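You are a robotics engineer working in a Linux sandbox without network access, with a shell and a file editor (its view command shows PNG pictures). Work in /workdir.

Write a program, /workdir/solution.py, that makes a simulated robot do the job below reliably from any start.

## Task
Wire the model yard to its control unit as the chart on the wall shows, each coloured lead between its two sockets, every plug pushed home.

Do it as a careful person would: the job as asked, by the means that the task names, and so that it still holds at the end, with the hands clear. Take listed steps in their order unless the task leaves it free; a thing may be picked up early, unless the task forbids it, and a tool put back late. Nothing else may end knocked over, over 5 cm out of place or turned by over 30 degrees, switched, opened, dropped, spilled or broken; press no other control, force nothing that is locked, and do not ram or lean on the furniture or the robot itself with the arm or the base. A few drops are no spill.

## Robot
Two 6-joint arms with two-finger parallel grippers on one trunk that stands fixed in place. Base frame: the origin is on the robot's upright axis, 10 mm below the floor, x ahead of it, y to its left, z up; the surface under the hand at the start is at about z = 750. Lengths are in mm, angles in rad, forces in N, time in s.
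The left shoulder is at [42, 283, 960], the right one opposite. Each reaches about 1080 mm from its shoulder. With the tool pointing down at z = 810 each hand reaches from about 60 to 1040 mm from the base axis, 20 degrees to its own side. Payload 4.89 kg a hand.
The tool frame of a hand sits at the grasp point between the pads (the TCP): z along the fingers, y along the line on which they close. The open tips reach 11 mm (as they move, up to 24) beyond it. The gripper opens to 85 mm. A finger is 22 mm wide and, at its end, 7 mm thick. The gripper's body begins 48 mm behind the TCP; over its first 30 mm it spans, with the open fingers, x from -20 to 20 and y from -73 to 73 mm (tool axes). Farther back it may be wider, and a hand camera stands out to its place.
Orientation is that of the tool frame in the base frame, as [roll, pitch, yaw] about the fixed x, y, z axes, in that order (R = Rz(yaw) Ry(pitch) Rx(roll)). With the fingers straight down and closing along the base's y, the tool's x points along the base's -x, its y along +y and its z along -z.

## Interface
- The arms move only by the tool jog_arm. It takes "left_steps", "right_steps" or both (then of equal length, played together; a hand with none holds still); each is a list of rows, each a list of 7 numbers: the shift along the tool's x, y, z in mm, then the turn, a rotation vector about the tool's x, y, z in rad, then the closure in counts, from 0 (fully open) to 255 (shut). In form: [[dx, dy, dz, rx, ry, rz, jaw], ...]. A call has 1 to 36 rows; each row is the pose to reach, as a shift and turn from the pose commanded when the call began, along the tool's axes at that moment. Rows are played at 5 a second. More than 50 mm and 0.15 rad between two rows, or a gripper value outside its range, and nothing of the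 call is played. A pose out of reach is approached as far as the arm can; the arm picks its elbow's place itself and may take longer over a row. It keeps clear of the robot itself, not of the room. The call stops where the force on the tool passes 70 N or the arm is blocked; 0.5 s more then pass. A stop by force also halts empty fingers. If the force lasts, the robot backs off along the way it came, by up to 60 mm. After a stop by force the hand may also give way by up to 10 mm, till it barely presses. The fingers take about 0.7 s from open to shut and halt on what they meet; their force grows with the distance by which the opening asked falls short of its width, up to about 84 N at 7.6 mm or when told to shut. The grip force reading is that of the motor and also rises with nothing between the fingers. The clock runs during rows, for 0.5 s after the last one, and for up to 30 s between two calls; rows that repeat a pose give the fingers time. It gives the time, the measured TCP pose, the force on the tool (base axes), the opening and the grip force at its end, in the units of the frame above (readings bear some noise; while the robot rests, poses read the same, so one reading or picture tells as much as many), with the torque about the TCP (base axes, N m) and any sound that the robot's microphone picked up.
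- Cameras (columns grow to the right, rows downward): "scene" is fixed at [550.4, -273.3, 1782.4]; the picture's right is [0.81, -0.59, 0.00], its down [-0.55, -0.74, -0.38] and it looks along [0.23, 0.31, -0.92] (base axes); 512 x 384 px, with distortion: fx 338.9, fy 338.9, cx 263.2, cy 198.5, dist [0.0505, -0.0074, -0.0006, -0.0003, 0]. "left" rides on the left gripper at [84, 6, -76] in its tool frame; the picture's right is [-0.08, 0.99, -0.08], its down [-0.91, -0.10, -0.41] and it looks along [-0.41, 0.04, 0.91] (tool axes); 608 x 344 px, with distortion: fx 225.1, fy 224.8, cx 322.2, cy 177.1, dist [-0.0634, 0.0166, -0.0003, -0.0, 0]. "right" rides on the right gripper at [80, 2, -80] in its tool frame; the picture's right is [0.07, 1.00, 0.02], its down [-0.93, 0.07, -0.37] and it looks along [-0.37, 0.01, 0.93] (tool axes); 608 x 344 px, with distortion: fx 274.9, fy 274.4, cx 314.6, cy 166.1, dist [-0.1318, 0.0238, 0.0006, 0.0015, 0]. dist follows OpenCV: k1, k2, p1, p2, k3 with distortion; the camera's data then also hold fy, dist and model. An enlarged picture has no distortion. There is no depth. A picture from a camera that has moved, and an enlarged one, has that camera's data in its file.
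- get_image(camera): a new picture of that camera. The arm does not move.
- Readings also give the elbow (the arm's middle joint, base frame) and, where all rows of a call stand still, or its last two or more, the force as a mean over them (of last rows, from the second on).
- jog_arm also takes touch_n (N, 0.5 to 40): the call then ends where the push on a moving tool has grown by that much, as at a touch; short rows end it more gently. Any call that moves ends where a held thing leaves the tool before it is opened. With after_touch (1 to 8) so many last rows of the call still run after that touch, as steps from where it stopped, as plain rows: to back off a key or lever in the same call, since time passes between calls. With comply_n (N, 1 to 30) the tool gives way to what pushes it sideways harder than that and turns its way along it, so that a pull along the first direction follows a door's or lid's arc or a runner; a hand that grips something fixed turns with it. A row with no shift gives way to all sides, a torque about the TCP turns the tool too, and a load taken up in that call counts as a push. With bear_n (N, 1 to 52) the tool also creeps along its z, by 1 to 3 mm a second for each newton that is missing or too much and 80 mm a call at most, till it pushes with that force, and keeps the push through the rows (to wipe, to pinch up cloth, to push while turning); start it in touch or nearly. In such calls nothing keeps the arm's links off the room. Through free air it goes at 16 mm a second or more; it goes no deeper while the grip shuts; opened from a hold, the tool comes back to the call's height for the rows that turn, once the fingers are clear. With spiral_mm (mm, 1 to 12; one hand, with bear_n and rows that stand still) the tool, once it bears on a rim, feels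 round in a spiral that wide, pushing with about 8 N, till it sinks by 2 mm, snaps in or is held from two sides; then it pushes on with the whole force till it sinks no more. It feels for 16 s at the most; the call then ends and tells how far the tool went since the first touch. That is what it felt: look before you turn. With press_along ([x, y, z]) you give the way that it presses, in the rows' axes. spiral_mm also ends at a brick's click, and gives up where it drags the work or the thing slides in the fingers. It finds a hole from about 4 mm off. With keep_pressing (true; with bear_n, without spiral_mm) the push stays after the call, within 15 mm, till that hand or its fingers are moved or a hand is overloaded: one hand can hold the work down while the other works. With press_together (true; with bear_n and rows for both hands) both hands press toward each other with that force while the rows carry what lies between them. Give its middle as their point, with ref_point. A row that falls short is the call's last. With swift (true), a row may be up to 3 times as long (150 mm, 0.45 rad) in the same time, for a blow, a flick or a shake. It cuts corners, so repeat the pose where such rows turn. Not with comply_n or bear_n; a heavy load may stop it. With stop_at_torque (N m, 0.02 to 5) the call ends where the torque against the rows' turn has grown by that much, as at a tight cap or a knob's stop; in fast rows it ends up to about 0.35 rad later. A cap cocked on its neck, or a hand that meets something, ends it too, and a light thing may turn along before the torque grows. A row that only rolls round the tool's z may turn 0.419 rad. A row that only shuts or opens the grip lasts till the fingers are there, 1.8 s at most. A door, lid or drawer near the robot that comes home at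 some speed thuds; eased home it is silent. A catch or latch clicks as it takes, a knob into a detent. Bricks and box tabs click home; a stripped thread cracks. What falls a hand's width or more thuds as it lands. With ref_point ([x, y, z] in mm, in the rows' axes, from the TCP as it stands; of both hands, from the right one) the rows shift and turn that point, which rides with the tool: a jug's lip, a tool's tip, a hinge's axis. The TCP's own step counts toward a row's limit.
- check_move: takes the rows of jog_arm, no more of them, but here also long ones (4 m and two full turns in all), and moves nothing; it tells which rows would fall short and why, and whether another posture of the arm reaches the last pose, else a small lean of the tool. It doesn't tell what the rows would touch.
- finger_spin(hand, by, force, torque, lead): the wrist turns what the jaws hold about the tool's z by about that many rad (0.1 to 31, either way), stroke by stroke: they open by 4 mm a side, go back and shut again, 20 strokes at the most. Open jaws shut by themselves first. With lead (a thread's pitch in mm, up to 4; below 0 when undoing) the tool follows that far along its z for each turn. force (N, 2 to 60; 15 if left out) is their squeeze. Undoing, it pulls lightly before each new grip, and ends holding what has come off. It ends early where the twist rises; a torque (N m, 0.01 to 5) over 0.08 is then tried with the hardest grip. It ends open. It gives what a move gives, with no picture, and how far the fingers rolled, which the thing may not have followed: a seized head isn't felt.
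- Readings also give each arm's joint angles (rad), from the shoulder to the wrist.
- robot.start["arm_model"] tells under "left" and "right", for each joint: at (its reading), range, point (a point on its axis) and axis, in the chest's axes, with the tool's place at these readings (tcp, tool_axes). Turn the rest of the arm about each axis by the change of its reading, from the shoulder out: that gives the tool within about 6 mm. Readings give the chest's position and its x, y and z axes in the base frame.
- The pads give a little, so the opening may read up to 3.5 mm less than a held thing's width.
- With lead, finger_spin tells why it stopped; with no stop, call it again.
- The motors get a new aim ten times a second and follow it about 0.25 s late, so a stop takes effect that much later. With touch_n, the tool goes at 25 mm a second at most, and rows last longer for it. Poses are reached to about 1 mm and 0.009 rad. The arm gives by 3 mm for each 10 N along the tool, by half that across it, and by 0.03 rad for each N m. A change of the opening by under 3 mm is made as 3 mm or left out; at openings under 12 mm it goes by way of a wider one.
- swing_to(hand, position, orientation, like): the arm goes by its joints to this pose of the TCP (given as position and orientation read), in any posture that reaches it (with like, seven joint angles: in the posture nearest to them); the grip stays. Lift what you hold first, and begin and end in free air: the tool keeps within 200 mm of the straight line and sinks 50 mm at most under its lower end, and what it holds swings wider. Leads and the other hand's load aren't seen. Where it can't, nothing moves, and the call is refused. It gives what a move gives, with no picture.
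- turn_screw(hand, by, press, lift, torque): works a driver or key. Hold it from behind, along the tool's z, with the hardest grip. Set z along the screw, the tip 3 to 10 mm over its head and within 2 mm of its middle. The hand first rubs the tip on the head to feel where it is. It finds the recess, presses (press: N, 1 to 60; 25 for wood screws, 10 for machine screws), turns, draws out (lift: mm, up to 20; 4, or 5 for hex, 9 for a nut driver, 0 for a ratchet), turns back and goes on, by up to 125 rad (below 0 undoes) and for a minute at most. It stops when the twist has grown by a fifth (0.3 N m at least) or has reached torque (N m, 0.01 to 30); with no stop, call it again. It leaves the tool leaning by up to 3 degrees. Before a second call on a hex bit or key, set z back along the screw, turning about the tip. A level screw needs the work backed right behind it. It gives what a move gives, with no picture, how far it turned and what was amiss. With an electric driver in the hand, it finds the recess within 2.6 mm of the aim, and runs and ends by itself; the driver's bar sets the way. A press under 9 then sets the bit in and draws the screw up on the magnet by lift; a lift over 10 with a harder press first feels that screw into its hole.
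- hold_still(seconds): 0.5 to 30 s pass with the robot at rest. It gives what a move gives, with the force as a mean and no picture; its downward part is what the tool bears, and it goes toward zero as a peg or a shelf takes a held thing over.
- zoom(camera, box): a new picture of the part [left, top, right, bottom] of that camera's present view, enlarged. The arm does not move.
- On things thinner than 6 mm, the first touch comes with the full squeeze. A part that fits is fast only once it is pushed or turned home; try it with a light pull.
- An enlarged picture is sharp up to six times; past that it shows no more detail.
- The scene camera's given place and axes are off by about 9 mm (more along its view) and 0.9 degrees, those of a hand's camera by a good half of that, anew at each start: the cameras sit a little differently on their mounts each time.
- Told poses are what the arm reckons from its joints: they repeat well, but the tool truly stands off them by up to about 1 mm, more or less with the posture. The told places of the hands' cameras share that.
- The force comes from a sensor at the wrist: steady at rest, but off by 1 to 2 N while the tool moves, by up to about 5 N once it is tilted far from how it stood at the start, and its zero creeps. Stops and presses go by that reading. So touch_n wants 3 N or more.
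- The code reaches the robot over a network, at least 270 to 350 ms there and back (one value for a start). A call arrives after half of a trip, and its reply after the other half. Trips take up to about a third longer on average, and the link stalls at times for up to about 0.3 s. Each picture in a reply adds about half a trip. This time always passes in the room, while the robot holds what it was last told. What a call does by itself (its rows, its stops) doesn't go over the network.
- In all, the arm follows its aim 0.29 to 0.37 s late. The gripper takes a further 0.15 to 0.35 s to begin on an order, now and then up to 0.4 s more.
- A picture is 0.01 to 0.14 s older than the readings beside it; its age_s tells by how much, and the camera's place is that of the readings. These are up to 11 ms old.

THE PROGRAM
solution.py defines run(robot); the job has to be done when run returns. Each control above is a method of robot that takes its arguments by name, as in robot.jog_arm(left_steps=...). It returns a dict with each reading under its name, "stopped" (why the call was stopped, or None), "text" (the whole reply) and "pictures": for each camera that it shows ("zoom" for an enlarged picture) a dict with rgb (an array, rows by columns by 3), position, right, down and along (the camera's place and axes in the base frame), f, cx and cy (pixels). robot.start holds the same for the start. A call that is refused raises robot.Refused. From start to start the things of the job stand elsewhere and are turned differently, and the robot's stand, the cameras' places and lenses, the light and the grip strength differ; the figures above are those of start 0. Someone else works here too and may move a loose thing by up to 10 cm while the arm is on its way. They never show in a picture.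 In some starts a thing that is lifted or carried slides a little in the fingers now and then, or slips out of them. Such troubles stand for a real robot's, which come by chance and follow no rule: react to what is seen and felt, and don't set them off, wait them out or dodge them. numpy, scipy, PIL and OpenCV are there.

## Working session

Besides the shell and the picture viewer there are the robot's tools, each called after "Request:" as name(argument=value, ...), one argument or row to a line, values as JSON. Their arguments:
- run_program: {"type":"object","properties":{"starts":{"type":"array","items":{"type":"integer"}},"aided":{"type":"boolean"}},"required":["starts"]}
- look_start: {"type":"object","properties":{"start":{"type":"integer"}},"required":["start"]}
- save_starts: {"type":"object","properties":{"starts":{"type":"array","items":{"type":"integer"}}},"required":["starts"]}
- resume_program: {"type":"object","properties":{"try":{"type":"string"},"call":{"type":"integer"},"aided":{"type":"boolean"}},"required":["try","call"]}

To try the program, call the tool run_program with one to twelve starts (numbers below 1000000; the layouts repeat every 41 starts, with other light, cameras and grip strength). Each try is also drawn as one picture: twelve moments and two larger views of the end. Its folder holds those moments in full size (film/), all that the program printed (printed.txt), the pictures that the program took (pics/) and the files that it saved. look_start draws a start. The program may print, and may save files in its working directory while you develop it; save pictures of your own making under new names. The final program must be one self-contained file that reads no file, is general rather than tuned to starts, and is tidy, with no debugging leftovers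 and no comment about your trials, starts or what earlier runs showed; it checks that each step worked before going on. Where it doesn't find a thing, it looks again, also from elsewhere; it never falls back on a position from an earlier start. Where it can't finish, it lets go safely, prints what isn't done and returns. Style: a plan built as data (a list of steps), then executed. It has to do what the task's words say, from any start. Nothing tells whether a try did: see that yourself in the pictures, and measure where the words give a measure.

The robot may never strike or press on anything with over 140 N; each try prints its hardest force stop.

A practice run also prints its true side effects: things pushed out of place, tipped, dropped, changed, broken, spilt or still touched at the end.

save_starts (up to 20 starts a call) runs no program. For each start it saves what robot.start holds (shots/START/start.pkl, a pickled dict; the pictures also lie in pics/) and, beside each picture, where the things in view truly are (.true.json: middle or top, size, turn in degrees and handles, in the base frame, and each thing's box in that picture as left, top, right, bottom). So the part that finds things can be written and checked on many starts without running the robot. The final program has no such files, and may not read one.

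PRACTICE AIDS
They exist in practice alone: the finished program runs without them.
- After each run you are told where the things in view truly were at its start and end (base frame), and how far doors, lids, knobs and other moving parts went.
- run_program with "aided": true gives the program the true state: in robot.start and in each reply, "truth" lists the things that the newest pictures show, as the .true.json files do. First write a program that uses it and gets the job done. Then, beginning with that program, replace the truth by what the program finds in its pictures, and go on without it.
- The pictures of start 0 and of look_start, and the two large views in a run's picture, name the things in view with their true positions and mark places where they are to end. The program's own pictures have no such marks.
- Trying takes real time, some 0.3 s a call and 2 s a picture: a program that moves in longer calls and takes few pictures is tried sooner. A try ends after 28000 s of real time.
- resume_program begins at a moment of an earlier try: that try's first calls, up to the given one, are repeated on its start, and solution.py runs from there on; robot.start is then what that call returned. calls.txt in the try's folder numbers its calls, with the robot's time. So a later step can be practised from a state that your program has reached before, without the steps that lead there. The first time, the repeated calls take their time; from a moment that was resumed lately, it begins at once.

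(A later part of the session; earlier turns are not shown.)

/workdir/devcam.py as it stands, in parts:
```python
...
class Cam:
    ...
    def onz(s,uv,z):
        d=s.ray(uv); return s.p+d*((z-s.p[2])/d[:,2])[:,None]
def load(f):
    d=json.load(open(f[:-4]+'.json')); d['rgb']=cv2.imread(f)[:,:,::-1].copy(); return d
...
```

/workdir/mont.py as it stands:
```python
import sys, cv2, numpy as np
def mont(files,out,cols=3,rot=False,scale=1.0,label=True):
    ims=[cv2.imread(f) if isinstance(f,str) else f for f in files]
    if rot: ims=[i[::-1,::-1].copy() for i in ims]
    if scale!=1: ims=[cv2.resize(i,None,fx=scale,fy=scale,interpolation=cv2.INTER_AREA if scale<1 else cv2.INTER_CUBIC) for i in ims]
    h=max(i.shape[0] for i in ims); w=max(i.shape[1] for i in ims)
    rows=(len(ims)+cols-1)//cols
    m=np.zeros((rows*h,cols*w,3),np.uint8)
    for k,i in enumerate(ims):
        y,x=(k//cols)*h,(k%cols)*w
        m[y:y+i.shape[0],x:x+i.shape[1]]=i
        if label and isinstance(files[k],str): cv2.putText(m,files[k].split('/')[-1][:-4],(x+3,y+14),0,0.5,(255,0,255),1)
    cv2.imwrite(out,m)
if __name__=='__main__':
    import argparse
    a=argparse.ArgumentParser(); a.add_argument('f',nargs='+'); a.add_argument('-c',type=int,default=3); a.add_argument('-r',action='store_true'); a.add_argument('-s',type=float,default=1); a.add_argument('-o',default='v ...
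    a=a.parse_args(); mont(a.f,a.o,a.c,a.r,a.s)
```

Request:
run_program(
  starts=[0,1,2,3,4,5,6,7,8,9,10,11],
  aided=true,
)

```text
start 0: the program ran to its end; ended at 8 s after 10 calls; force stops 0; side effects: none; picture: runs/004_start0/film.png
truly, at the start (base frame, mm): green lead middle [583.0, 282.0, 752.0]; green plug middle [695.0, 267.0, 756.0], turned -112.0 degrees; green plug middle [675.0, 215.0, 756.0], turned -112.0 degrees; red lead middle [594.0, 66.0, 752.0]; red plug middle [692.0, 124.0, 756.0], turned -74.0 degrees; red plug middle [708.0, 71.0, 756.0], turned -74.0 degrees; yellow lead middle [630.0, -17.0, 752.0]; yellow plug middle [748.0, 36.0, 756.0], turned -71.0 degrees; yellow plug middle [725.0, -37.0, 756.0], turned -76.0 degrees; blue lead middle [710.0, -90.0, 752.0]; blue plug middle [821.0, -68.0, 756.0], turned -93.0 degrees; blue plug middle [818.0, -125.0, 756.0], turned -96.0 degrees; orange lead middle [650.0, -241.0, 752.0]; orange plug middle [751.0, -188.0, 756.0], turned -77.0 degrees; orange plug middle [764.0, -243.0, 756.0], turned -77.0 degrees; white lead middle [629.0, -368.0, 752.0]
truly, at the end (base frame, mm): green lead middle [583.0, 282.0, 752.0]; green plug middle [695.0, 267.0, 756.0], turned -112.0 degrees; green plug middle [675.0, 215.0, 756.0], turned -112.0 degrees; red lead middle [594.0, 66.0, 752.0]; red plug middle [692.0, 124.0, 756.0], turned -74.0 degrees; red plug middle [708.0, 71.0, 756.0], turned -74.0 degrees; yellow lead middle [630.0, -17.0, 752.0]; yellow plug middle [748.0, 36.0, 756.0], turned -71.0 degrees; yellow plug middle [725.0, -37.0, 756.0], turned -76.0 degrees; blue lead middle [710.0, -90.0, 752.0]; blue plug middle [821.0, -68.0, 756.0], turned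 -93.0 degrees; blue plug middle [818.0, -125.0, 756.0], turned -96.0 degrees; orange lead middle [650.0, -241.0, 752.0]; orange plug middle [751.0, -188.0, 756.0], turned -77.0 degrees; orange plug middle [764.0, -243.0, 756.0], turned -77.0 degrees; white lead middle [629.0, -368.0, 752.0]

start 1: the program ran to its end; ended at 8 s after 10 calls; force stops 0; side effects: none; picture: runs/004_start1/film.png
truly, at the start (base frame, mm): green lead middle [472.0, 231.0, 749.0]; green plug middle [584.0, 218.0, 752.0], turned -111.0 degrees; green plug middle [564.0, 166.0, 752.0], turned -111.0 degrees; red lead middle [629.0, 226.0, 752.0]; red plug middle [736.0, 193.0, 752.0], turned -122.0 degrees; red plug middle [706.0, 146.0, 752.0], turned -122.0 degrees; yellow lead middle [553.0, 48.0, 749.0]; yellow plug middle [664.0, 59.0, 752.0], turned -97.0 degrees; yellow plug middle [658.0, 3.0, 752.0], turned -98.0 degrees; blue lead middle [552.0, -38.0, 749.0]; blue plug middle [666.0, -44.0, 752.0], turned -109.0 degrees; blue plug middle [647.0, -97.0, 752.0], turned -109.0 degrees; orange lead middle [489.0, -222.0, 749.0]; orange plug middle [585.0, -165.0, 752.0], turned -74.0 degrees; orange plug middle [601.0, -219.0, 752.0], turned -74.0 degrees; white lead middle [579.0, -353.0, 749.0]
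truly, at the end (base frame, mm): green lead middle [472.0, 231.0, 749.0]; green plug middle [584.0, 218.0, 752.0], turned -111.0 degrees; green plug middle [564.0, 166.0, 752.0], turned -111.0 degrees; red lead middle [629.0, 226.0, 752.0]; red plug middle [736.0, 193.0, 752.0], turned -122.0 degrees; red plug middle [706.0, 146.0, 752.0], turned -122.0 degrees; yellow lead middle [553.0, 48.0, 749.0]; yellow plug middle [664.0, 59.0, 752.0], turned -97.0 degrees; yellow plug middle [658.0, 3.0, 752.0], turned -98.0 degrees; blue lead middle [552.0, -38.0, 749.0]; blue plug middle [666.0, -44.0, 752.0], turned -109.0 degrees; blue plug middle [647.0, -97.0, 752.0], turned -109.0 degrees; orange lead middle [489.0, -222.0, 749.0]; orange plug middle [585.0, -165.0, 752.0], turned -74.0 degrees; orange plug middle [601.0, -219.0, 752.0], turned -74.0 degrees; white lead middle [579.0, -353.0, 749.0]

start 2: the program ran to its end; ended at 8 s after 10 calls; force stops 0; side effects: none; picture: runs/004_start2/film.png
truly, at the start (base frame, mm): green lead middle [742.0, 218.0, 748.0]; green plug middle [841.0, 163.0, 752.0], turned -133.0 degrees; green plug middle [803.0, 122.0, 752.0], turned -133.0 degrees; red lead middle [660.0, 48.0, 749.0]; red plug middle [765.0, 7.0, 752.0], turned -126.0 degrees; red plug middle [732.0, -39.0, 752.0], turned -127.0 degrees; yellow lead middle [738.0, -55.0, 748.0]; yellow plug middle [841.0, -102.0, 752.0], turned -129.0 degrees; yellow plug middle [805.0, -146.0, 752.0], turned -129.0 degrees; blue lead middle [686.0, -277.0, 748.0]; blue plug middle [786.0, -225.0, 752.0], turned -77.0 degrees; blue plug middle [799.0, -280.0, 752.0], turned -77.0 degrees; orange lead middle [586.0, -315.0, 749.0];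 orange plug middle [695.0, -284.0, 752.0], turned -84.0 degrees; orange plug middle [695.0, -325.0, 752.0], turned -82.0 degrees; white lead middle [593.0, -418.0, 764.0]
truly, at the end (base frame, mm): green lead middle [742.0, 218.0, 748.0]; green plug middle [841.0, 163.0, 752.0], turned -133.0 degrees; green plug middle [803.0, 122.0, 752.0], turned -133.0 degrees; red lead middle [660.0, 48.0, 749.0]; red plug middle [765.0, 7.0, 752.0], turned -126.0 degrees; red plug middle [732.0, -39.0, 752.0], turned -127.0 degrees; yellow lead middle [738.0, -55.0, 748.0]; yellow plug middle [841.0, -102.0, 752.0], turned -129.0 degrees; yellow plug middle [805.0, -146.0, 752.0], turned -129.0 degrees; blue lead middle [686.0, -277.0, 748.0]; blue plug middle [786.0, -225.0, 752.0], turned -77.0 degrees; blue plug middle [799.0, -280.0, 752.0], turned -77.0 degrees; orange lead middle [586.0, -315.0, 749.0]; orange plug middle [695.0, -284.0, 752.0], turned -84.0 degrees; orange plug middle [695.0, -325.0, 752.0], turned -82.0 degrees; white lead middle [593.0, -418.0, 764.0]

start 3: the program ran to its end; ended at 10 s after 10 calls; force stops 0; side effects: none; picture: runs/004_start3/film.png
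truly, at the start (base frame, mm): green lead middle [628.0, 298.0, 740.0]; green plug middle [741.0, 313.0, 743.0], turned -97.0 degrees; green plug middle [734.0, 257.0, 743.0], turned -97.0 degrees; red lead middle [677.0, 138.0, 740.0]; red plug middle [764.0, 164.0, 743.0], turned -59.0 degrees; red plug middle [792.0, 116.0, 743.0], turned -59.0 degrees; yellow lead middle [612.0, 87.0, 740.0]; yellow plug middle [723.0, 111.0, 743.0], turned -92.0 degrees; yellow plug middle [721.0, 55.0, 743.0], turned -92.0 degrees; blue lead middle [664.0, -84.0, 740.0]; blue plug middle [766.0, -39.0, 743.0], turned -76.0 degrees; blue plug middle [779.0, -93.0, 743.0], turned -76.0 degrees; orange lead middle [566.0, -170.0, 740.0]; orange plug middle [669.0, -123.0, 743.0], turned -80.0 degrees; orange plug middle [679.0, -179.0, 743.0], turned -80.0 degrees; white lead middle [561.0, -339.0, 740.0]
truly, at the end (base frame, mm): green lead middle [628.0, 298.0, 740.0]; green plug middle [741.0, 313.0, 743.0], turned -97.0 degrees; green plug middle [734.0, 257.0, 743.0], turned -97.0 degrees; red lead middle [677.0, 138.0, 740.0]; red plug middle [764.0, 164.0, 743.0], turned -59.0 degrees; red plug middle [792.0, 116.0, 743.0], turned -59.0 degrees; yellow lead middle [612.0, 87.0, 740.0]; yellow plug middle [723.0, 111.0, 743.0], turned -92.0 degrees; yellow plug middle [721.0, 55.0, 743.0], turned -92.0 degrees; blue lead middle [664.0, -84.0, 740.0]; blue plug middle [766.0, -39.0, 743.0], turned -76.0 degrees; blue plug middle [779.0, -93.0, 743.0], turned -76.0 degrees; orange lead middle [566.0, -170.0, 740.0]; orange plug middle [669.0, -123.0, 743.0], turned -80.0 degrees; orange plug middle [679.0, -179.0, 743.0], turned -80.0 degrees; white lead middle [561.0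, -339.0, 740.0]

start 4: the program ran to its end; ended at 9 s after 10 calls; force stops 0; side effects: none; picture: runs/004_start4/film.png
truly, at the start (base frame, mm): green lead middle [786.0, 172.0, 740.0]; green plug middle [886.0, 120.0, 743.0], turned -132.0 degrees; green plug middle [849.0, 78.0, 743.0], turned -132.0 degrees; red lead middle [653.0, -45.0, 740.0]; red plug middle [757.0, -2.0, 743.0], turned -82.0 degrees; red plug middle [765.0, -57.0, 743.0], turned -82.0 degrees; yellow lead middle [700.0, -158.0, 740.0]; yellow plug middle [813.0, -145.0, 743.0], turned -94.0 degrees; yellow plug middle [803.0, -197.0, 743.0], turned -99.0 degrees; blue lead middle [665.0, -291.0, 745.0]; blue plug middle [769.0, -264.0, 746.0], turned 115.0 degrees; blue plug middle [766.0, -288.0, 745.0], turned 77.0 degrees; orange lead middle [713.0, -308.0, 740.0]; orange plug middle [825.0, -324.0, 743.0], turned -113.0 degrees; orange plug middle [802.0, -375.0, 743.0], turned -113.0 degrees; white lead middle [619.0, -429.0, 740.0]
truly, at the end (base frame, mm): green lead middle [786.0, 172.0, 740.0]; green plug middle [886.0, 120.0, 743.0], turned -132.0 degrees; green plug middle [849.0, 78.0, 743.0], turned -132.0 degrees; red lead middle [653.0, -45.0, 740.0]; red plug middle [757.0, -2.0, 743.0], turned -82.0 degrees; red plug middle [765.0, -57.0, 743.0], turned -82.0 degrees; yellow lead middle [700.0, -158.0, 740.0]; yellow plug middle [813.0, -145.0, 743.0], turned -94.0 degrees; yellow plug middle [803.0, -197.0, 743.0], turned -99.0 degrees; blue lead middle [665.0, -291.0, 745.0]; blue plug middle [769.0, -264.0, 746.0], turned 115.0 degrees; blue plug middle [766.0, -288.0, 745.0], turned 77.0 degrees; orange lead middle [713.0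, -308.0, 740.0]; orange plug middle [825.0, -324.0, 743.0], turned -113.0 degrees; orange plug middle [802.0, -375.0, 743.0], turned -113.0 degrees; white lead middle [619.0, -429.0, 740.0]

start 5: the program ran to its end; ended at 9 s after 10 calls; force stops 0; side effects: none; picture: runs/004_start5/film.png
truly, at the start (base frame, mm): green lead middle [588.0, 307.0, 749.0]; green plug middle [696.0, 276.0, 752.0], turned -121.0 degrees; green plug middle [667.0, 228.0, 752.0], turned -121.0 degrees; red lead middle [648.0, 165.0, 749.0]; red plug middle [756.0, 196.0, 752.0], turned -88.0 degrees; red plug middle [757.0, 140.0, 752.0], turned -88.0 degrees; yellow lead middle [643.0, -18.0, 749.0]; yellow plug middle [705.0, 76.0, 752.0], turned -48.0 degrees; yellow plug middle [743.0, 34.0, 752.0], turned -48.0 degrees; blue lead middle [603.0, -147.0, 749.0]; blue plug middle [671.0, -58.0, 752.0], turned -52.0 degrees; blue plug middle [705.0, -102.0, 752.0], turned -52.0 degrees; orange lead middle [587.0, -272.0, 749.0]; orange plug middle [684.0, -216.0, 752.0], turned -74.0 degrees; orange plug middle [700.0, -270.0, 752.0], turned -74.0 degrees; white lead middle [678.0, -349.0, 749.0]
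truly, at the end (base frame, mm): green lead middle [588.0, 307.0, 749.0]; green plug middle [696.0, 276.0, 752.0], turned -121.0 degrees; green plug middle [667.0, 228.0, 752.0], turned -121.0 degrees; red lead middle [648.0, 165.0, 749.0]; red plug middle [756.0, 196.0, 752.0], turned -88.0 degrees; red plug middle [757.0, 140.0, 752.0], turned -88.0 degrees; yellow lead middle [643.0, -18.0, 749.0]; yellow plug middle [705.0, 76.0, 752.0], turned -48.0 degrees; yellow plug middle [743.0, 34.0, 752.0], turned -48.0 degrees; blue lead middle [603.0, -147.0, 749.0]; blue plug middle [671.0, -58.0, 752.0], turned -52.0 degrees; blue plug middle [705.0, -102.0, 752.0], turned -52.0 degrees; orange lead middle [587.0, -272.0, 749.0]; orange plug middle [684.0, -216.0, 752.0], turned -74.0 degrees; orange plug middle [700.0, -270.0, 752.0], turned -74.0 degrees; white lead middle [678.0, -349.0, 749.0]

start 6: the program ran to its end; ended at 8 s after 10 calls; force stops 0; side effects: none; picture: runs/004_start6/film.png
truly, at the start (base frame, mm): green lead middle [711.0, 338.0, 741.0]; green plug middle [826.0, 347.0, 743.0], turned -101.0 degrees; green plug middle [813.0, 303.0, 743.0], turned -94.0 degrees; red lead middle [705.0, 257.0, 741.0]; red plug middle [805.0, 223.0, 743.0], turned -129.0 degrees; red plug middle [784.0, 168.0, 743.0], turned -125.0 degrees; yellow lead middle [631.0, 11.0, 740.0]; yellow plug middle [742.0, 24.0, 743.0], turned -98.0 degrees; yellow plug middle [735.0, -31.0, 743.0], turned -98.0 degrees; blue lead middle [696.0, -92.0, 740.0]; blue plug middle [808.0, -84.0, 743.0], turned -101.0 degrees; blue plug middle [798.0, -139.0, 743.0], turned -101.0 degrees; orange lead middle [599.0, -91.0, 741.0]; orange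 plug middle [711.0, -99.0, 743.0], turned -109.0 degrees; orange plug middle [693.0, -153.0, 743.0], turned -108.0 degrees; white lead middle [643.0, -395.0, 740.0]
truly, at the end (base frame, mm): green lead middle [711.0, 338.0, 741.0]; green plug middle [826.0, 347.0, 743.0], turned -101.0 degrees; green plug middle [813.0, 303.0, 743.0], turned -94.0 degrees; red lead middle [705.0, 257.0, 741.0]; red plug middle [805.0, 223.0, 743.0], turned -129.0 degrees; red plug middle [784.0, 168.0, 743.0], turned -125.0 degrees; yellow lead middle [631.0, 11.0, 740.0]; yellow plug middle [742.0, 24.0, 743.0], turned -98.0 degrees; yellow plug middle [735.0, -31.0, 743.0], turned -98.0 degrees; blue lead middle [696.0, -92.0, 740.0]; blue plug middle [808.0, -84.0, 743.0], turned -101.0 degrees; blue plug middle [798.0, -139.0, 743.0], turned -101.0 degrees; orange lead middle [599.0, -91.0, 741.0]; orange plug middle [711.0, -99.0, 743.0], turned -109.0 degrees; orange plug middle [693.0, -153.0, 743.0], turned -108.0 degrees; white lead middle [643.0, -395.0, 740.0]

start 7: the program ran to its end; ended at 8 s after 10 calls; force stops 0; side effects: none; picture: runs/004_start7/film.png
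truly, at the start (base frame, mm): green lead middle [579.0, 314.0, 738.0]; green plug middle [689.0, 287.0, 741.0], turned -118.0 degrees; green plug middle [662.0, 237.0, 741.0], turned -118.0 degrees; red lead middle [633.0, 189.0, 737.0]; red plug middle [740.0, 233.0, 741.0], turned -89.0 degrees; red plug middle [741.0, 177.0, 741.0], turned -89.0 degrees; yellow lead middle [628.0, 24.0, 739.0]; yellow plug middle [726.0, 79.0, 741.0], turned -75.0 degrees; yellow plug middle [742.0, 25.0, 741.0], turned -75.0 degrees; blue lead middle [624.0, -41.0, 738.0]; blue plug middle [727.0, -89.0, 741.0], turned -129.0 degrees; blue plug middle [691.0, -132.0, 741.0], turned -129.0 degrees; orange lead middle [528.0, -229.0, 738.0]; orange plug middle [611.0, -152.0, 741.0], turned -61.0 degrees; orange plug middle [638.0, -201.0, 741.0], turned -61.0 degrees; white lead middle [581.0, -386.0, 738.0]
truly, at the end (base frame, mm): green lead middle [579.0, 314.0, 738.0]; green plug middle [689.0, 287.0, 741.0], turned -118.0 degrees; green plug middle [662.0, 237.0, 741.0], turned -118.0 degrees; red lead middle [633.0, 189.0, 737.0]; red plug middle [740.0, 233.0, 741.0], turned -89.0 degrees; red plug middle [741.0, 177.0, 741.0], turned -89.0 degrees; yellow lead middle [628.0, 24.0, 739.0]; yellow plug middle [726.0, 79.0, 741.0], turned -75.0 degrees; yellow plug middle [742.0, 25.0, 741.0], turned -75.0 degrees; blue lead middle [624.0, -41.0, 738.0]; blue plug middle [727.0, -89.0, 741.0], turned -129.0 degrees; blue plug middle [691.0, -132.0, 741.0], turned -129.0 degrees; orange lead middle [528.0, -229.0, 738.0]; orange plug middle [611.0, -152.0, 741.0], turned -61.0 degrees; orange plug middle [638.0, -201.0, 741.0], turned -61.0 degrees; white lead middle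 [581.0, -386.0, 738.0]

start 8: the program ran to its end; ended at 8 s after 10 calls; force stops 0; side effects: none; picture: runs/004_start8/film.png
truly, at the start (base frame, mm): green lead middle [597.0, 263.0, 743.0]; green plug middle [708.0, 283.0, 746.0], turned -94.0 degrees; green plug middle [704.0, 227.0, 746.0], turned -94.0 degrees; red lead middle [628.0, 147.0, 743.0]; red plug middle [741.0, 151.0, 746.0], turned -103.0 degrees; red plug middle [728.0, 96.0, 746.0], turned -103.0 degrees; yellow lead middle [639.0, -55.0, 743.0]; yellow plug middle [736.0, 2.0, 746.0], turned -74.0 degrees; yellow plug middle [752.0, -52.0, 746.0], turned -74.0 degrees; blue lead middle [628.0, -147.0, 743.0]; blue plug middle [734.0, -109.0, 746.0], turned -85.0 degrees; blue plug middle [739.0, -164.0, 746.0], turned -85.0 degrees; orange lead middle [566.0, -171.0, 744.0]; orange plug middle [668.0, -124.0, 746.0], turned -80.0 degrees; orange plug middle [678.0, -179.0, 746.0], turned -80.0 degrees; white lead middle [670.0, -304.0, 743.0]
truly, at the end (base frame, mm): green lead middle [597.0, 263.0, 743.0]; green plug middle [708.0, 283.0, 746.0], turned -94.0 degrees; green plug middle [704.0, 227.0, 746.0], turned -94.0 degrees; red lead middle [628.0, 147.0, 743.0]; red plug middle [741.0, 151.0, 746.0], turned -103.0 degrees; red plug middle [728.0, 96.0, 746.0], turned -103.0 degrees; yellow lead middle [639.0, -55.0, 743.0]; yellow plug middle [736.0, 2.0, 746.0], turned -74.0 degrees; yellow plug middle [752.0, -52.0, 746.0], turned -74.0 degrees; blue lead middle [628.0, -147.0, 743.0]; blue plug middle [734.0, -109.0, 746.0], turned -85.0 degrees; blue plug middle [739.0, -164.0, 746.0], turned -85.0 degrees; orange lead middle [566.0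, -171.0, 744.0]; orange plug middle [668.0, -124.0, 746.0], turned -80.0 degrees; orange plug middle [678.0, -179.0, 746.0], turned -80.0 degrees; white lead middle [670.0, -304.0, 743.0]

start 9: the program ran to its end; ended at 9 s after 10 calls; force stops 0; side effects: none; picture: runs/004_start9/film.png
truly, at the start (base frame, mm): green lead middle [631.0, 67.0, 751.0]; green plug middle [728.0, 124.0, 754.0], turned -74.0 degrees; green plug middle [744.0, 70.0, 754.0], turned -74.0 degrees; red lead middle [723.0, -36.0, 752.0]; red plug middle [826.0, 10.0, 754.0], turned -81.0 degrees; red plug middle [836.0, -46.0, 754.0], turned -80.0 degrees; yellow lead middle [663.0, -76.0, 751.0]; yellow plug middle [772.0, -98.0, 755.0], turned -117.0 degrees; yellow plug middle [748.0, -151.0, 754.0], turned -117.0 degrees; blue lead middle [700.0, -179.0, 751.0]; blue plug middle [812.0, -189.0, 754.0], turned -110.0 degrees; blue plug middle [793.0, -242.0, 754.0], turned -110.0 degrees; orange lead middle [631.0, -335.0, 751.0]; orange plug middle [734.0, -292.0, 754.0], turned -81.0 degrees; orange plug middle [743.0, -347.0, 754.0], turned -81.0 degrees; white lead middle [541.0, -344.0, 752.0]
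truly, at the end (base frame, mm): green lead middle [631.0, 67.0, 751.0]; green plug middle [728.0, 124.0, 754.0], turned -74.0 degrees; green plug middle [744.0, 70.0, 754.0], turned -74.0 degrees; red lead middle [723.0, -36.0, 752.0]; red plug middle [826.0, 10.0, 754.0], turned -81.0 degrees; red plug middle [836.0, -46.0, 754.0], turned -80.0 degrees; yellow lead middle [663.0, -76.0, 751.0]; yellow plug middle [772.0, -98.0, 755.0], turned -117.0 degrees; yellow plug middle [748.0, -151.0, 754.0], turned -117.0 degrees; blue lead middle [700.0, -179.0, 751.0]; blue plug middle [812.0, -189.0, 754.0], turned -110.0 degrees; blue plug middle [793.0, -242.0, 754.0], turned -110.0 degrees; orange lead middle [631.0, -335.0, 751.0]; orange plug middle [734.0, -292.0, 754.0], turned -81.0 degrees; orange plug middle [743.0, -347.0, 754.0], turned -81.0 degrees; white lead middle [541.0, -344.0, 752.0]

start 10: the program ran to its end; ended at 10 s after 10 calls; force stops 0; side effects: none; picture: runs/004_start10/film.png
truly, at the start (base frame, mm): green lead middle [753.0, 162.0, 737.0]; green plug middle [854.0, 211.0, 740.0], turned -79.0 degrees; green plug middle [865.0, 156.0, 740.0], turned -79.0 degrees; red lead middle [640.0, 71.0, 737.0]; red plug middle [741.0, 20.0, 740.0], turned -131.0 degrees; red plug middle [704.0, -22.0, 740.0], turned -131.0 degrees; yellow lead middle [700.0, -87.0, 737.0]; yellow plug middle [812.0, -91.0, 740.0], turned -107.0 degrees; yellow plug middle [796.0, -145.0, 740.0], turned -107.0 degrees; blue lead middle [612.0, -135.0, 737.0]; blue plug middle [724.0, -143.0, 740.0], turned -109.0 degrees; blue plug middle [706.0, -196.0, 740.0], turned -109.0 degrees; orange lead middle [594.0, -241.0, 737.0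]; orange plug middle [701.0, -274.0, 740.0], turned -122.0 degrees; orange plug middle [671.0, -322.0, 740.0], turned -122.0 degrees; white lead middle [487.0, -310.0, 737.0]
truly, at the end (base frame, mm): green lead middle [753.0, 162.0, 737.0]; green plug middle [854.0, 211.0, 740.0], turned -79.0 degrees; green plug middle [865.0, 156.0, 740.0], turned -79.0 degrees; red lead middle [640.0, 71.0, 737.0]; red plug middle [741.0, 20.0, 740.0], turned -131.0 degrees; red plug middle [704.0, -22.0, 740.0], turned -131.0 degrees; yellow lead middle [700.0, -87.0, 737.0]; yellow plug middle [812.0, -91.0, 740.0], turned -107.0 degrees; yellow plug middle [796.0, -145.0, 740.0], turned -107.0 degrees; blue lead middle [612.0, -135.0, 737.0]; blue plug middle [724.0, -143.0, 740.0], turned -109.0 degrees; blue plug middle [706.0, -196.0, 740.0], turned -109.0 degrees; orange lead middle [594.0, -241.0, 737.0]; orange plug middle [701.0, -274.0, 740.0], turned -122.0 degrees; orange plug middle [671.0, -322.0, 740.0], turned -122.0 degrees; white lead middle [487.0, -310.0, 737.0]

start 11: the program ran to its end; ended at 9 s after 10 calls; force stops 0; side effects: none; picture: runs/004_start11/film.png
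truly, at the start (base frame, mm): green lead middle [683.0, 214.0, 735.0]; green plug middle [794.0, 191.0, 738.0], turned -116.0 degrees; green plug middle [769.0, 140.0, 738.0], turned -116.0 degrees; red lead middle [609.0, -20.0, 735.0]; red plug middle [704.0, 42.0, 738.0], turned -71.0 degrees; red plug middle [722.0, -11.0, 738.0], turned -71.0 degrees; yellow lead middle [592.0, -109.0, 735.0]; yellow plug middle [704.0, -76.0, 738.0], turned -84.0 degrees; yellow plug middle [699.0, -130.0, 738.0], turned -88.0 degrees; blue lead middle [612.0, -197.0, 735.0]; blue plug middle [725.0, -179.0, 738.0], turned -93.0 degrees; blue plug middle [718.0, -234.0, 738.0], turned -99.0 degrees; orange lead middle [652.0, -290.0, 735.0]; orange plug middle [757.0, -334.0, 738.0], turned -127.0 degrees; orange plug middle [723.0, -379.0, 738.0], turned -127.0 degrees; white lead middle [497.0, -421.0, 735.0]
truly, at the end (base frame, mm): green lead middle [683.0, 214.0, 735.0]; green plug middle [794.0, 191.0, 738.0], turned -116.0 degrees; green plug middle [769.0, 140.0, 738.0], turned -116.0 degrees; red lead middle [609.0, -20.0, 735.0]; red plug middle [704.0, 42.0, 738.0], turned -71.0 degrees; red plug middle [722.0, -11.0, 738.0], turned -71.0 degrees; yellow lead middle [592.0, -109.0, 735.0]; yellow plug middle [704.0, -76.0, 738.0], turned -84.0 degrees; yellow plug middle [699.0, -130.0, 738.0], turned -88.0 degrees; blue lead middle [612.0, -197.0, 735.0]; blue plug middle [725.0, -179.0, 738.0], turned -93.0 degrees; blue plug middle [718.0, -234.0, 738.0], turned -99.0 degrees; orange lead middle [652.0, -290.0, 735.0]; orange plug middle [757.0, -334.0, 738.0], turned -127.0 degrees; orange plug middle [723.0, -379.0, 738.0], turned -127.0 degrees;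 white lead middle [497.0, -421.0, 735.0]
```

```bash
cd /workdir; python3 -c "
import pickle
from mont import mont
ims=[]
for s in range(12):
    L=pickle.load(open(f'runs/004_start{s}/log.pkl','rb'))
    ims.append(L[0 if s%2 else 3][2]['rgb'][:,:,::-1])
for s in (3,8,9):
    L=pickle.load(open(f'runs/004_start{s}/log.pkl','rb'))
    ims.append(L[1][2]['rgb'][:,:,::-1])
mont(ims,'view/m.png',3,rot=True)
"
```

```text
(no output)
```

View /workdir/view/m.png

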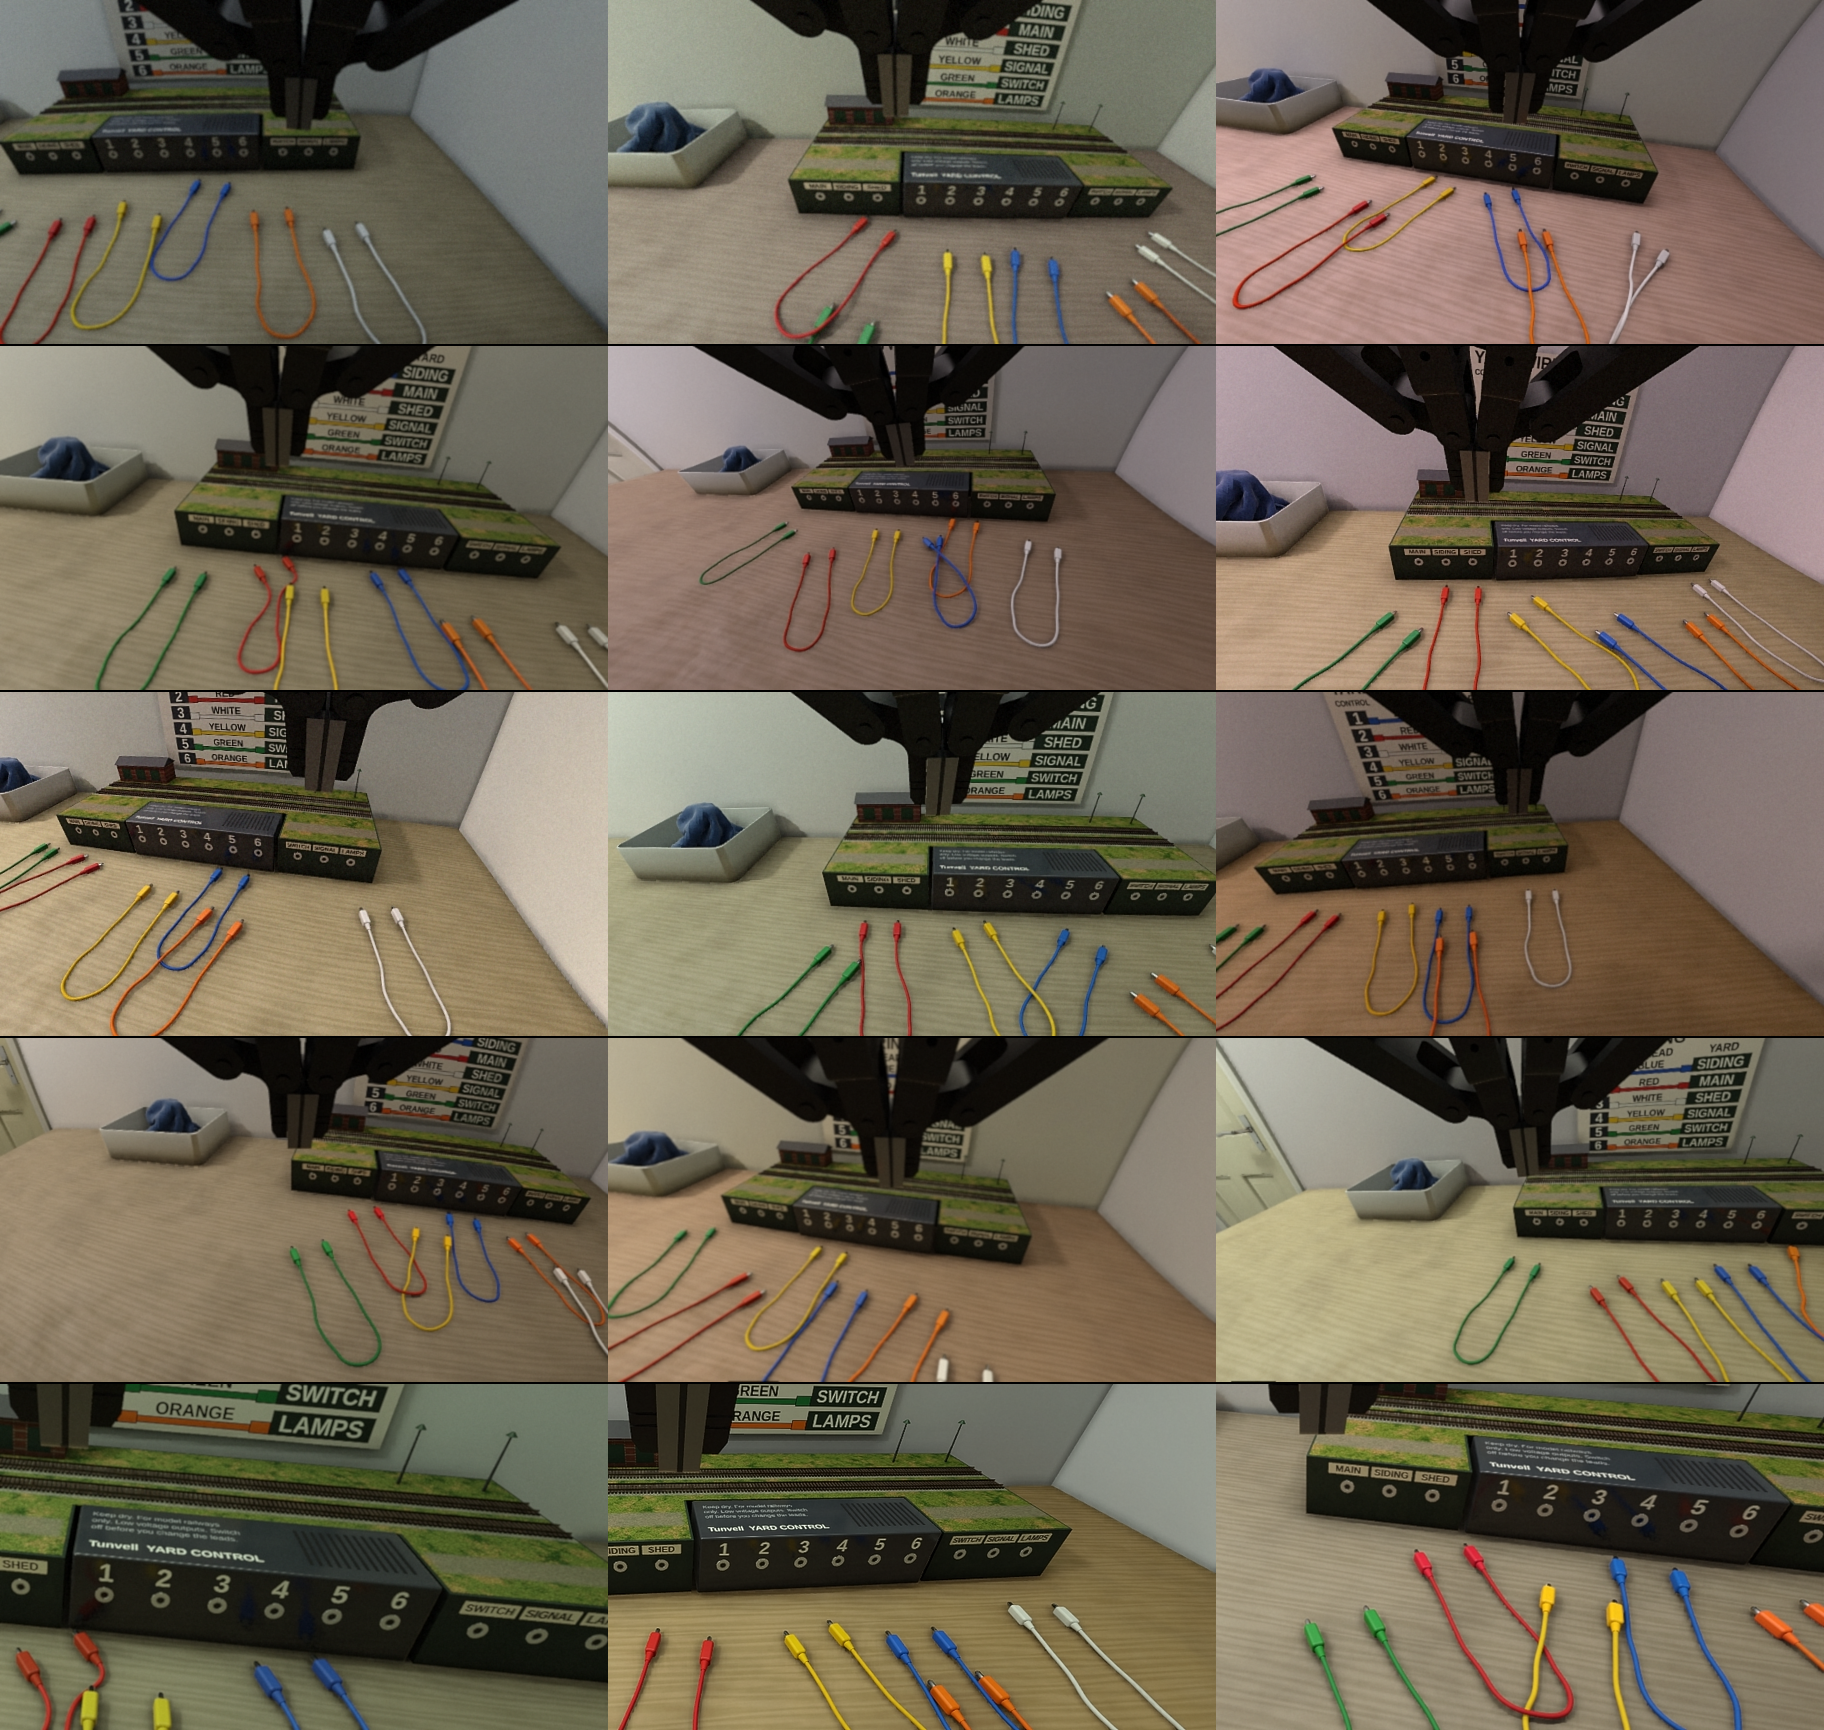

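```bash
cd /workdir; cat > t_ring.py <<'EOF'
import numpy as np, cv2, pickle
from devcam import *
def find_rings(rgb):
    grey=cv2.GaussianBlur(rgb.astype(np.float32).mean(2),(0,0),0.7)
    grey=cv2.resize(grey,None,fx=2,fy=2,interpolation=cv2.INTER_CUBIC)
    found=[]
    for level in np.geomspace(28,190,16):
        cs,tree=cv2.findContours((grey>level).astype(np.uint8),cv2.RETR_CCOMP,cv2.CHAIN_APPROX_NONE)
        for c,(_,_,child,parent) in zip(cs,tree[0] if cs else []):
            if parent>=0 or child<0 or not 24<len(c)<1500 or tree[0][child][0]>=0: continue
            m,h=cv2.moments(c),cv2.moments(cs[child])
            if not 0.02*m['m00']<h['m00']<0.5*m['m00']: continue
            mid=np.array([m['m10'],m['m01']])/m['m00']
            cov=4*np.array([[m['mu20'],m['mu11']],[m['mu11'],m['mu02']]])/m['m00']
            W=np.linalg.cholesky(np.linalg.inv(cov))
            r=np.linalg.norm((c[:,0]-mid)@W,axis=1)
            off=np.linalg.norm((np.array([h['m10'],h['m01']])/h['m00']-mid)@W)
            if r.std()<0.05 and off<0.2: found.append([*((mid-0.5)/2),np.sqrt(m['m00']/np.pi)/2])
    rings=[]; found=np.array(found).reshape(-1,3)
    while len(found):
        same=np.linalg.norm(found[:,:2]-found[0,:2],axis=1)<found[0,2]*0.5
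        rings.append([*np.median(found[same],0),same.sum()]); found=found[~same]
    return np.array(rings).reshape(-1,4)
if __name__=='__main__':
  np.set_printoptions(precision=1,suppress=True,linewidth=200)
  tz=[750,747,746,737,737,746,737,735,741,748,735,732]
  for s in range(12):
    L=pickle.load(open(f'runs/004_start{s}/log.pkl','rb'))
    for ks in ((1,2),(4,5)):
        P=[]
        for k in ks:
            c=Cam(L[k][2]); r=find_rings(c.rgb)
            if len(r): P+=list(np.c_[c.onz(r[:,:2],tz[s]+45),r[:,3]])
        P=np.array(sorted(P,key=lambda p:-p[1]))
        P=P[np.r_[True,np.linalg.norm(np.diff(P[:,:2],axis=0),axis=1)>5]]
        print(s,len(P),np.linalg.norm(np.diff(P[:,:2],axis=0),axis=1),P[:,3].min())
EOF
python3 t_ring.py
```

```text
0 12 [48.9 48.7 72.9 48.5 48.3 48.5 48.  48.2 72.  47.8 47.4] 8.0
0 10 [72.9 48.7 48.4 48.7 48.5 48.7 72.8 48.6 48.5] 6.0
1 11 [48.  48.3 72.7 48.6 48.7 48.9 49.  49.2 74.3 49.5] 9.0
1 10 [69.4 46.6 46.4 46.6 46.6 46.8 70.4 47.  47.1] 8.0
2 10 [48.5 48.4 73.  48.6 48.4 48.7 48.7 48.6 73.3] 7.0
2 12 [47.3 47.9 71.8 47.6 47.4 47.8 47.8 48.  71.8 47.8 47.8] 8.0
3 12 [49.9 50.1 75.4 50.2 50.5 50.7 50.6 50.7 76.2 50.9 51.1] 9.0
3 12 [49.  48.6 73.4 48.8 49.1 49.  49.1 49.3 74.  49.5 49.6] 8.0
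4 8 [48.4 48.3 72.4 48.1 47.8 47.8 47.7] 9.0
4 12 [45.7 46.  69.  46.  46.4 46.1 46.6 46.3 70.3 46.7 46.7] 8.0
5 13 [46.2 46.  69.1 45.8 45.6 87.4 73.7 45.4 45.4 68.  44.9 45. ] 1.0
5 12 [46.5 46.7 70.5 46.6 47.  47.  47.2 47.1 71.3 47.3 47.5] 9.0
6 12 [46.7 46.6 70.4 47.1 47.4 47.5 47.6 47.9 72.2 48.1 48.6] 9.0
6 12 [48.6 48.5 72.7 48.5 48.4 48.3 48.5 48.3 72.6 48.3 48.3] 8.0
7 12 [49.1 49.1 73.6 49.  48.8 78.8 90.2 78.8 94.  48.5 72.5] 1.0
7 9 [48.7 48.4 48.8 48.5 48.6 73.  48.6 48.6] 8.0
8 12 [47.4 47.3 70.9 46.9 46.9 46.6 46.6 46.5 69.9 46.1 46.2] 8.0
8 11 [46.7 70.2 46.7 46.7 46.7 46.5 46.7 70.1 46.5 46.5] 6.0
9 10 [46.9 47.  70.4 47.  46.7 47.  46.3 46.7 70.4] 8.0
9 12 [45.5 45.9 68.7 45.9 45.9 46.  46.1 46.1 69.6 46.1 46.3] 8.0
10 9 [44.6 44.5 67.1 44.4 44.  44.  43.9 43.7] 8.0
10 12 [45.9 46.2 69.3 45.8 45.8 45.8 45.7 45.7 68.9 45.4 45.6] 8.0
11 8 [49.4 49.4 74.2 49.2 49.2 49.3 49.1] 9.0
11 12 [49.1 49.2 73.6 49.3 49.2 49.2 49.4 49.3 74.2 49.4 49.4] 8.0
```

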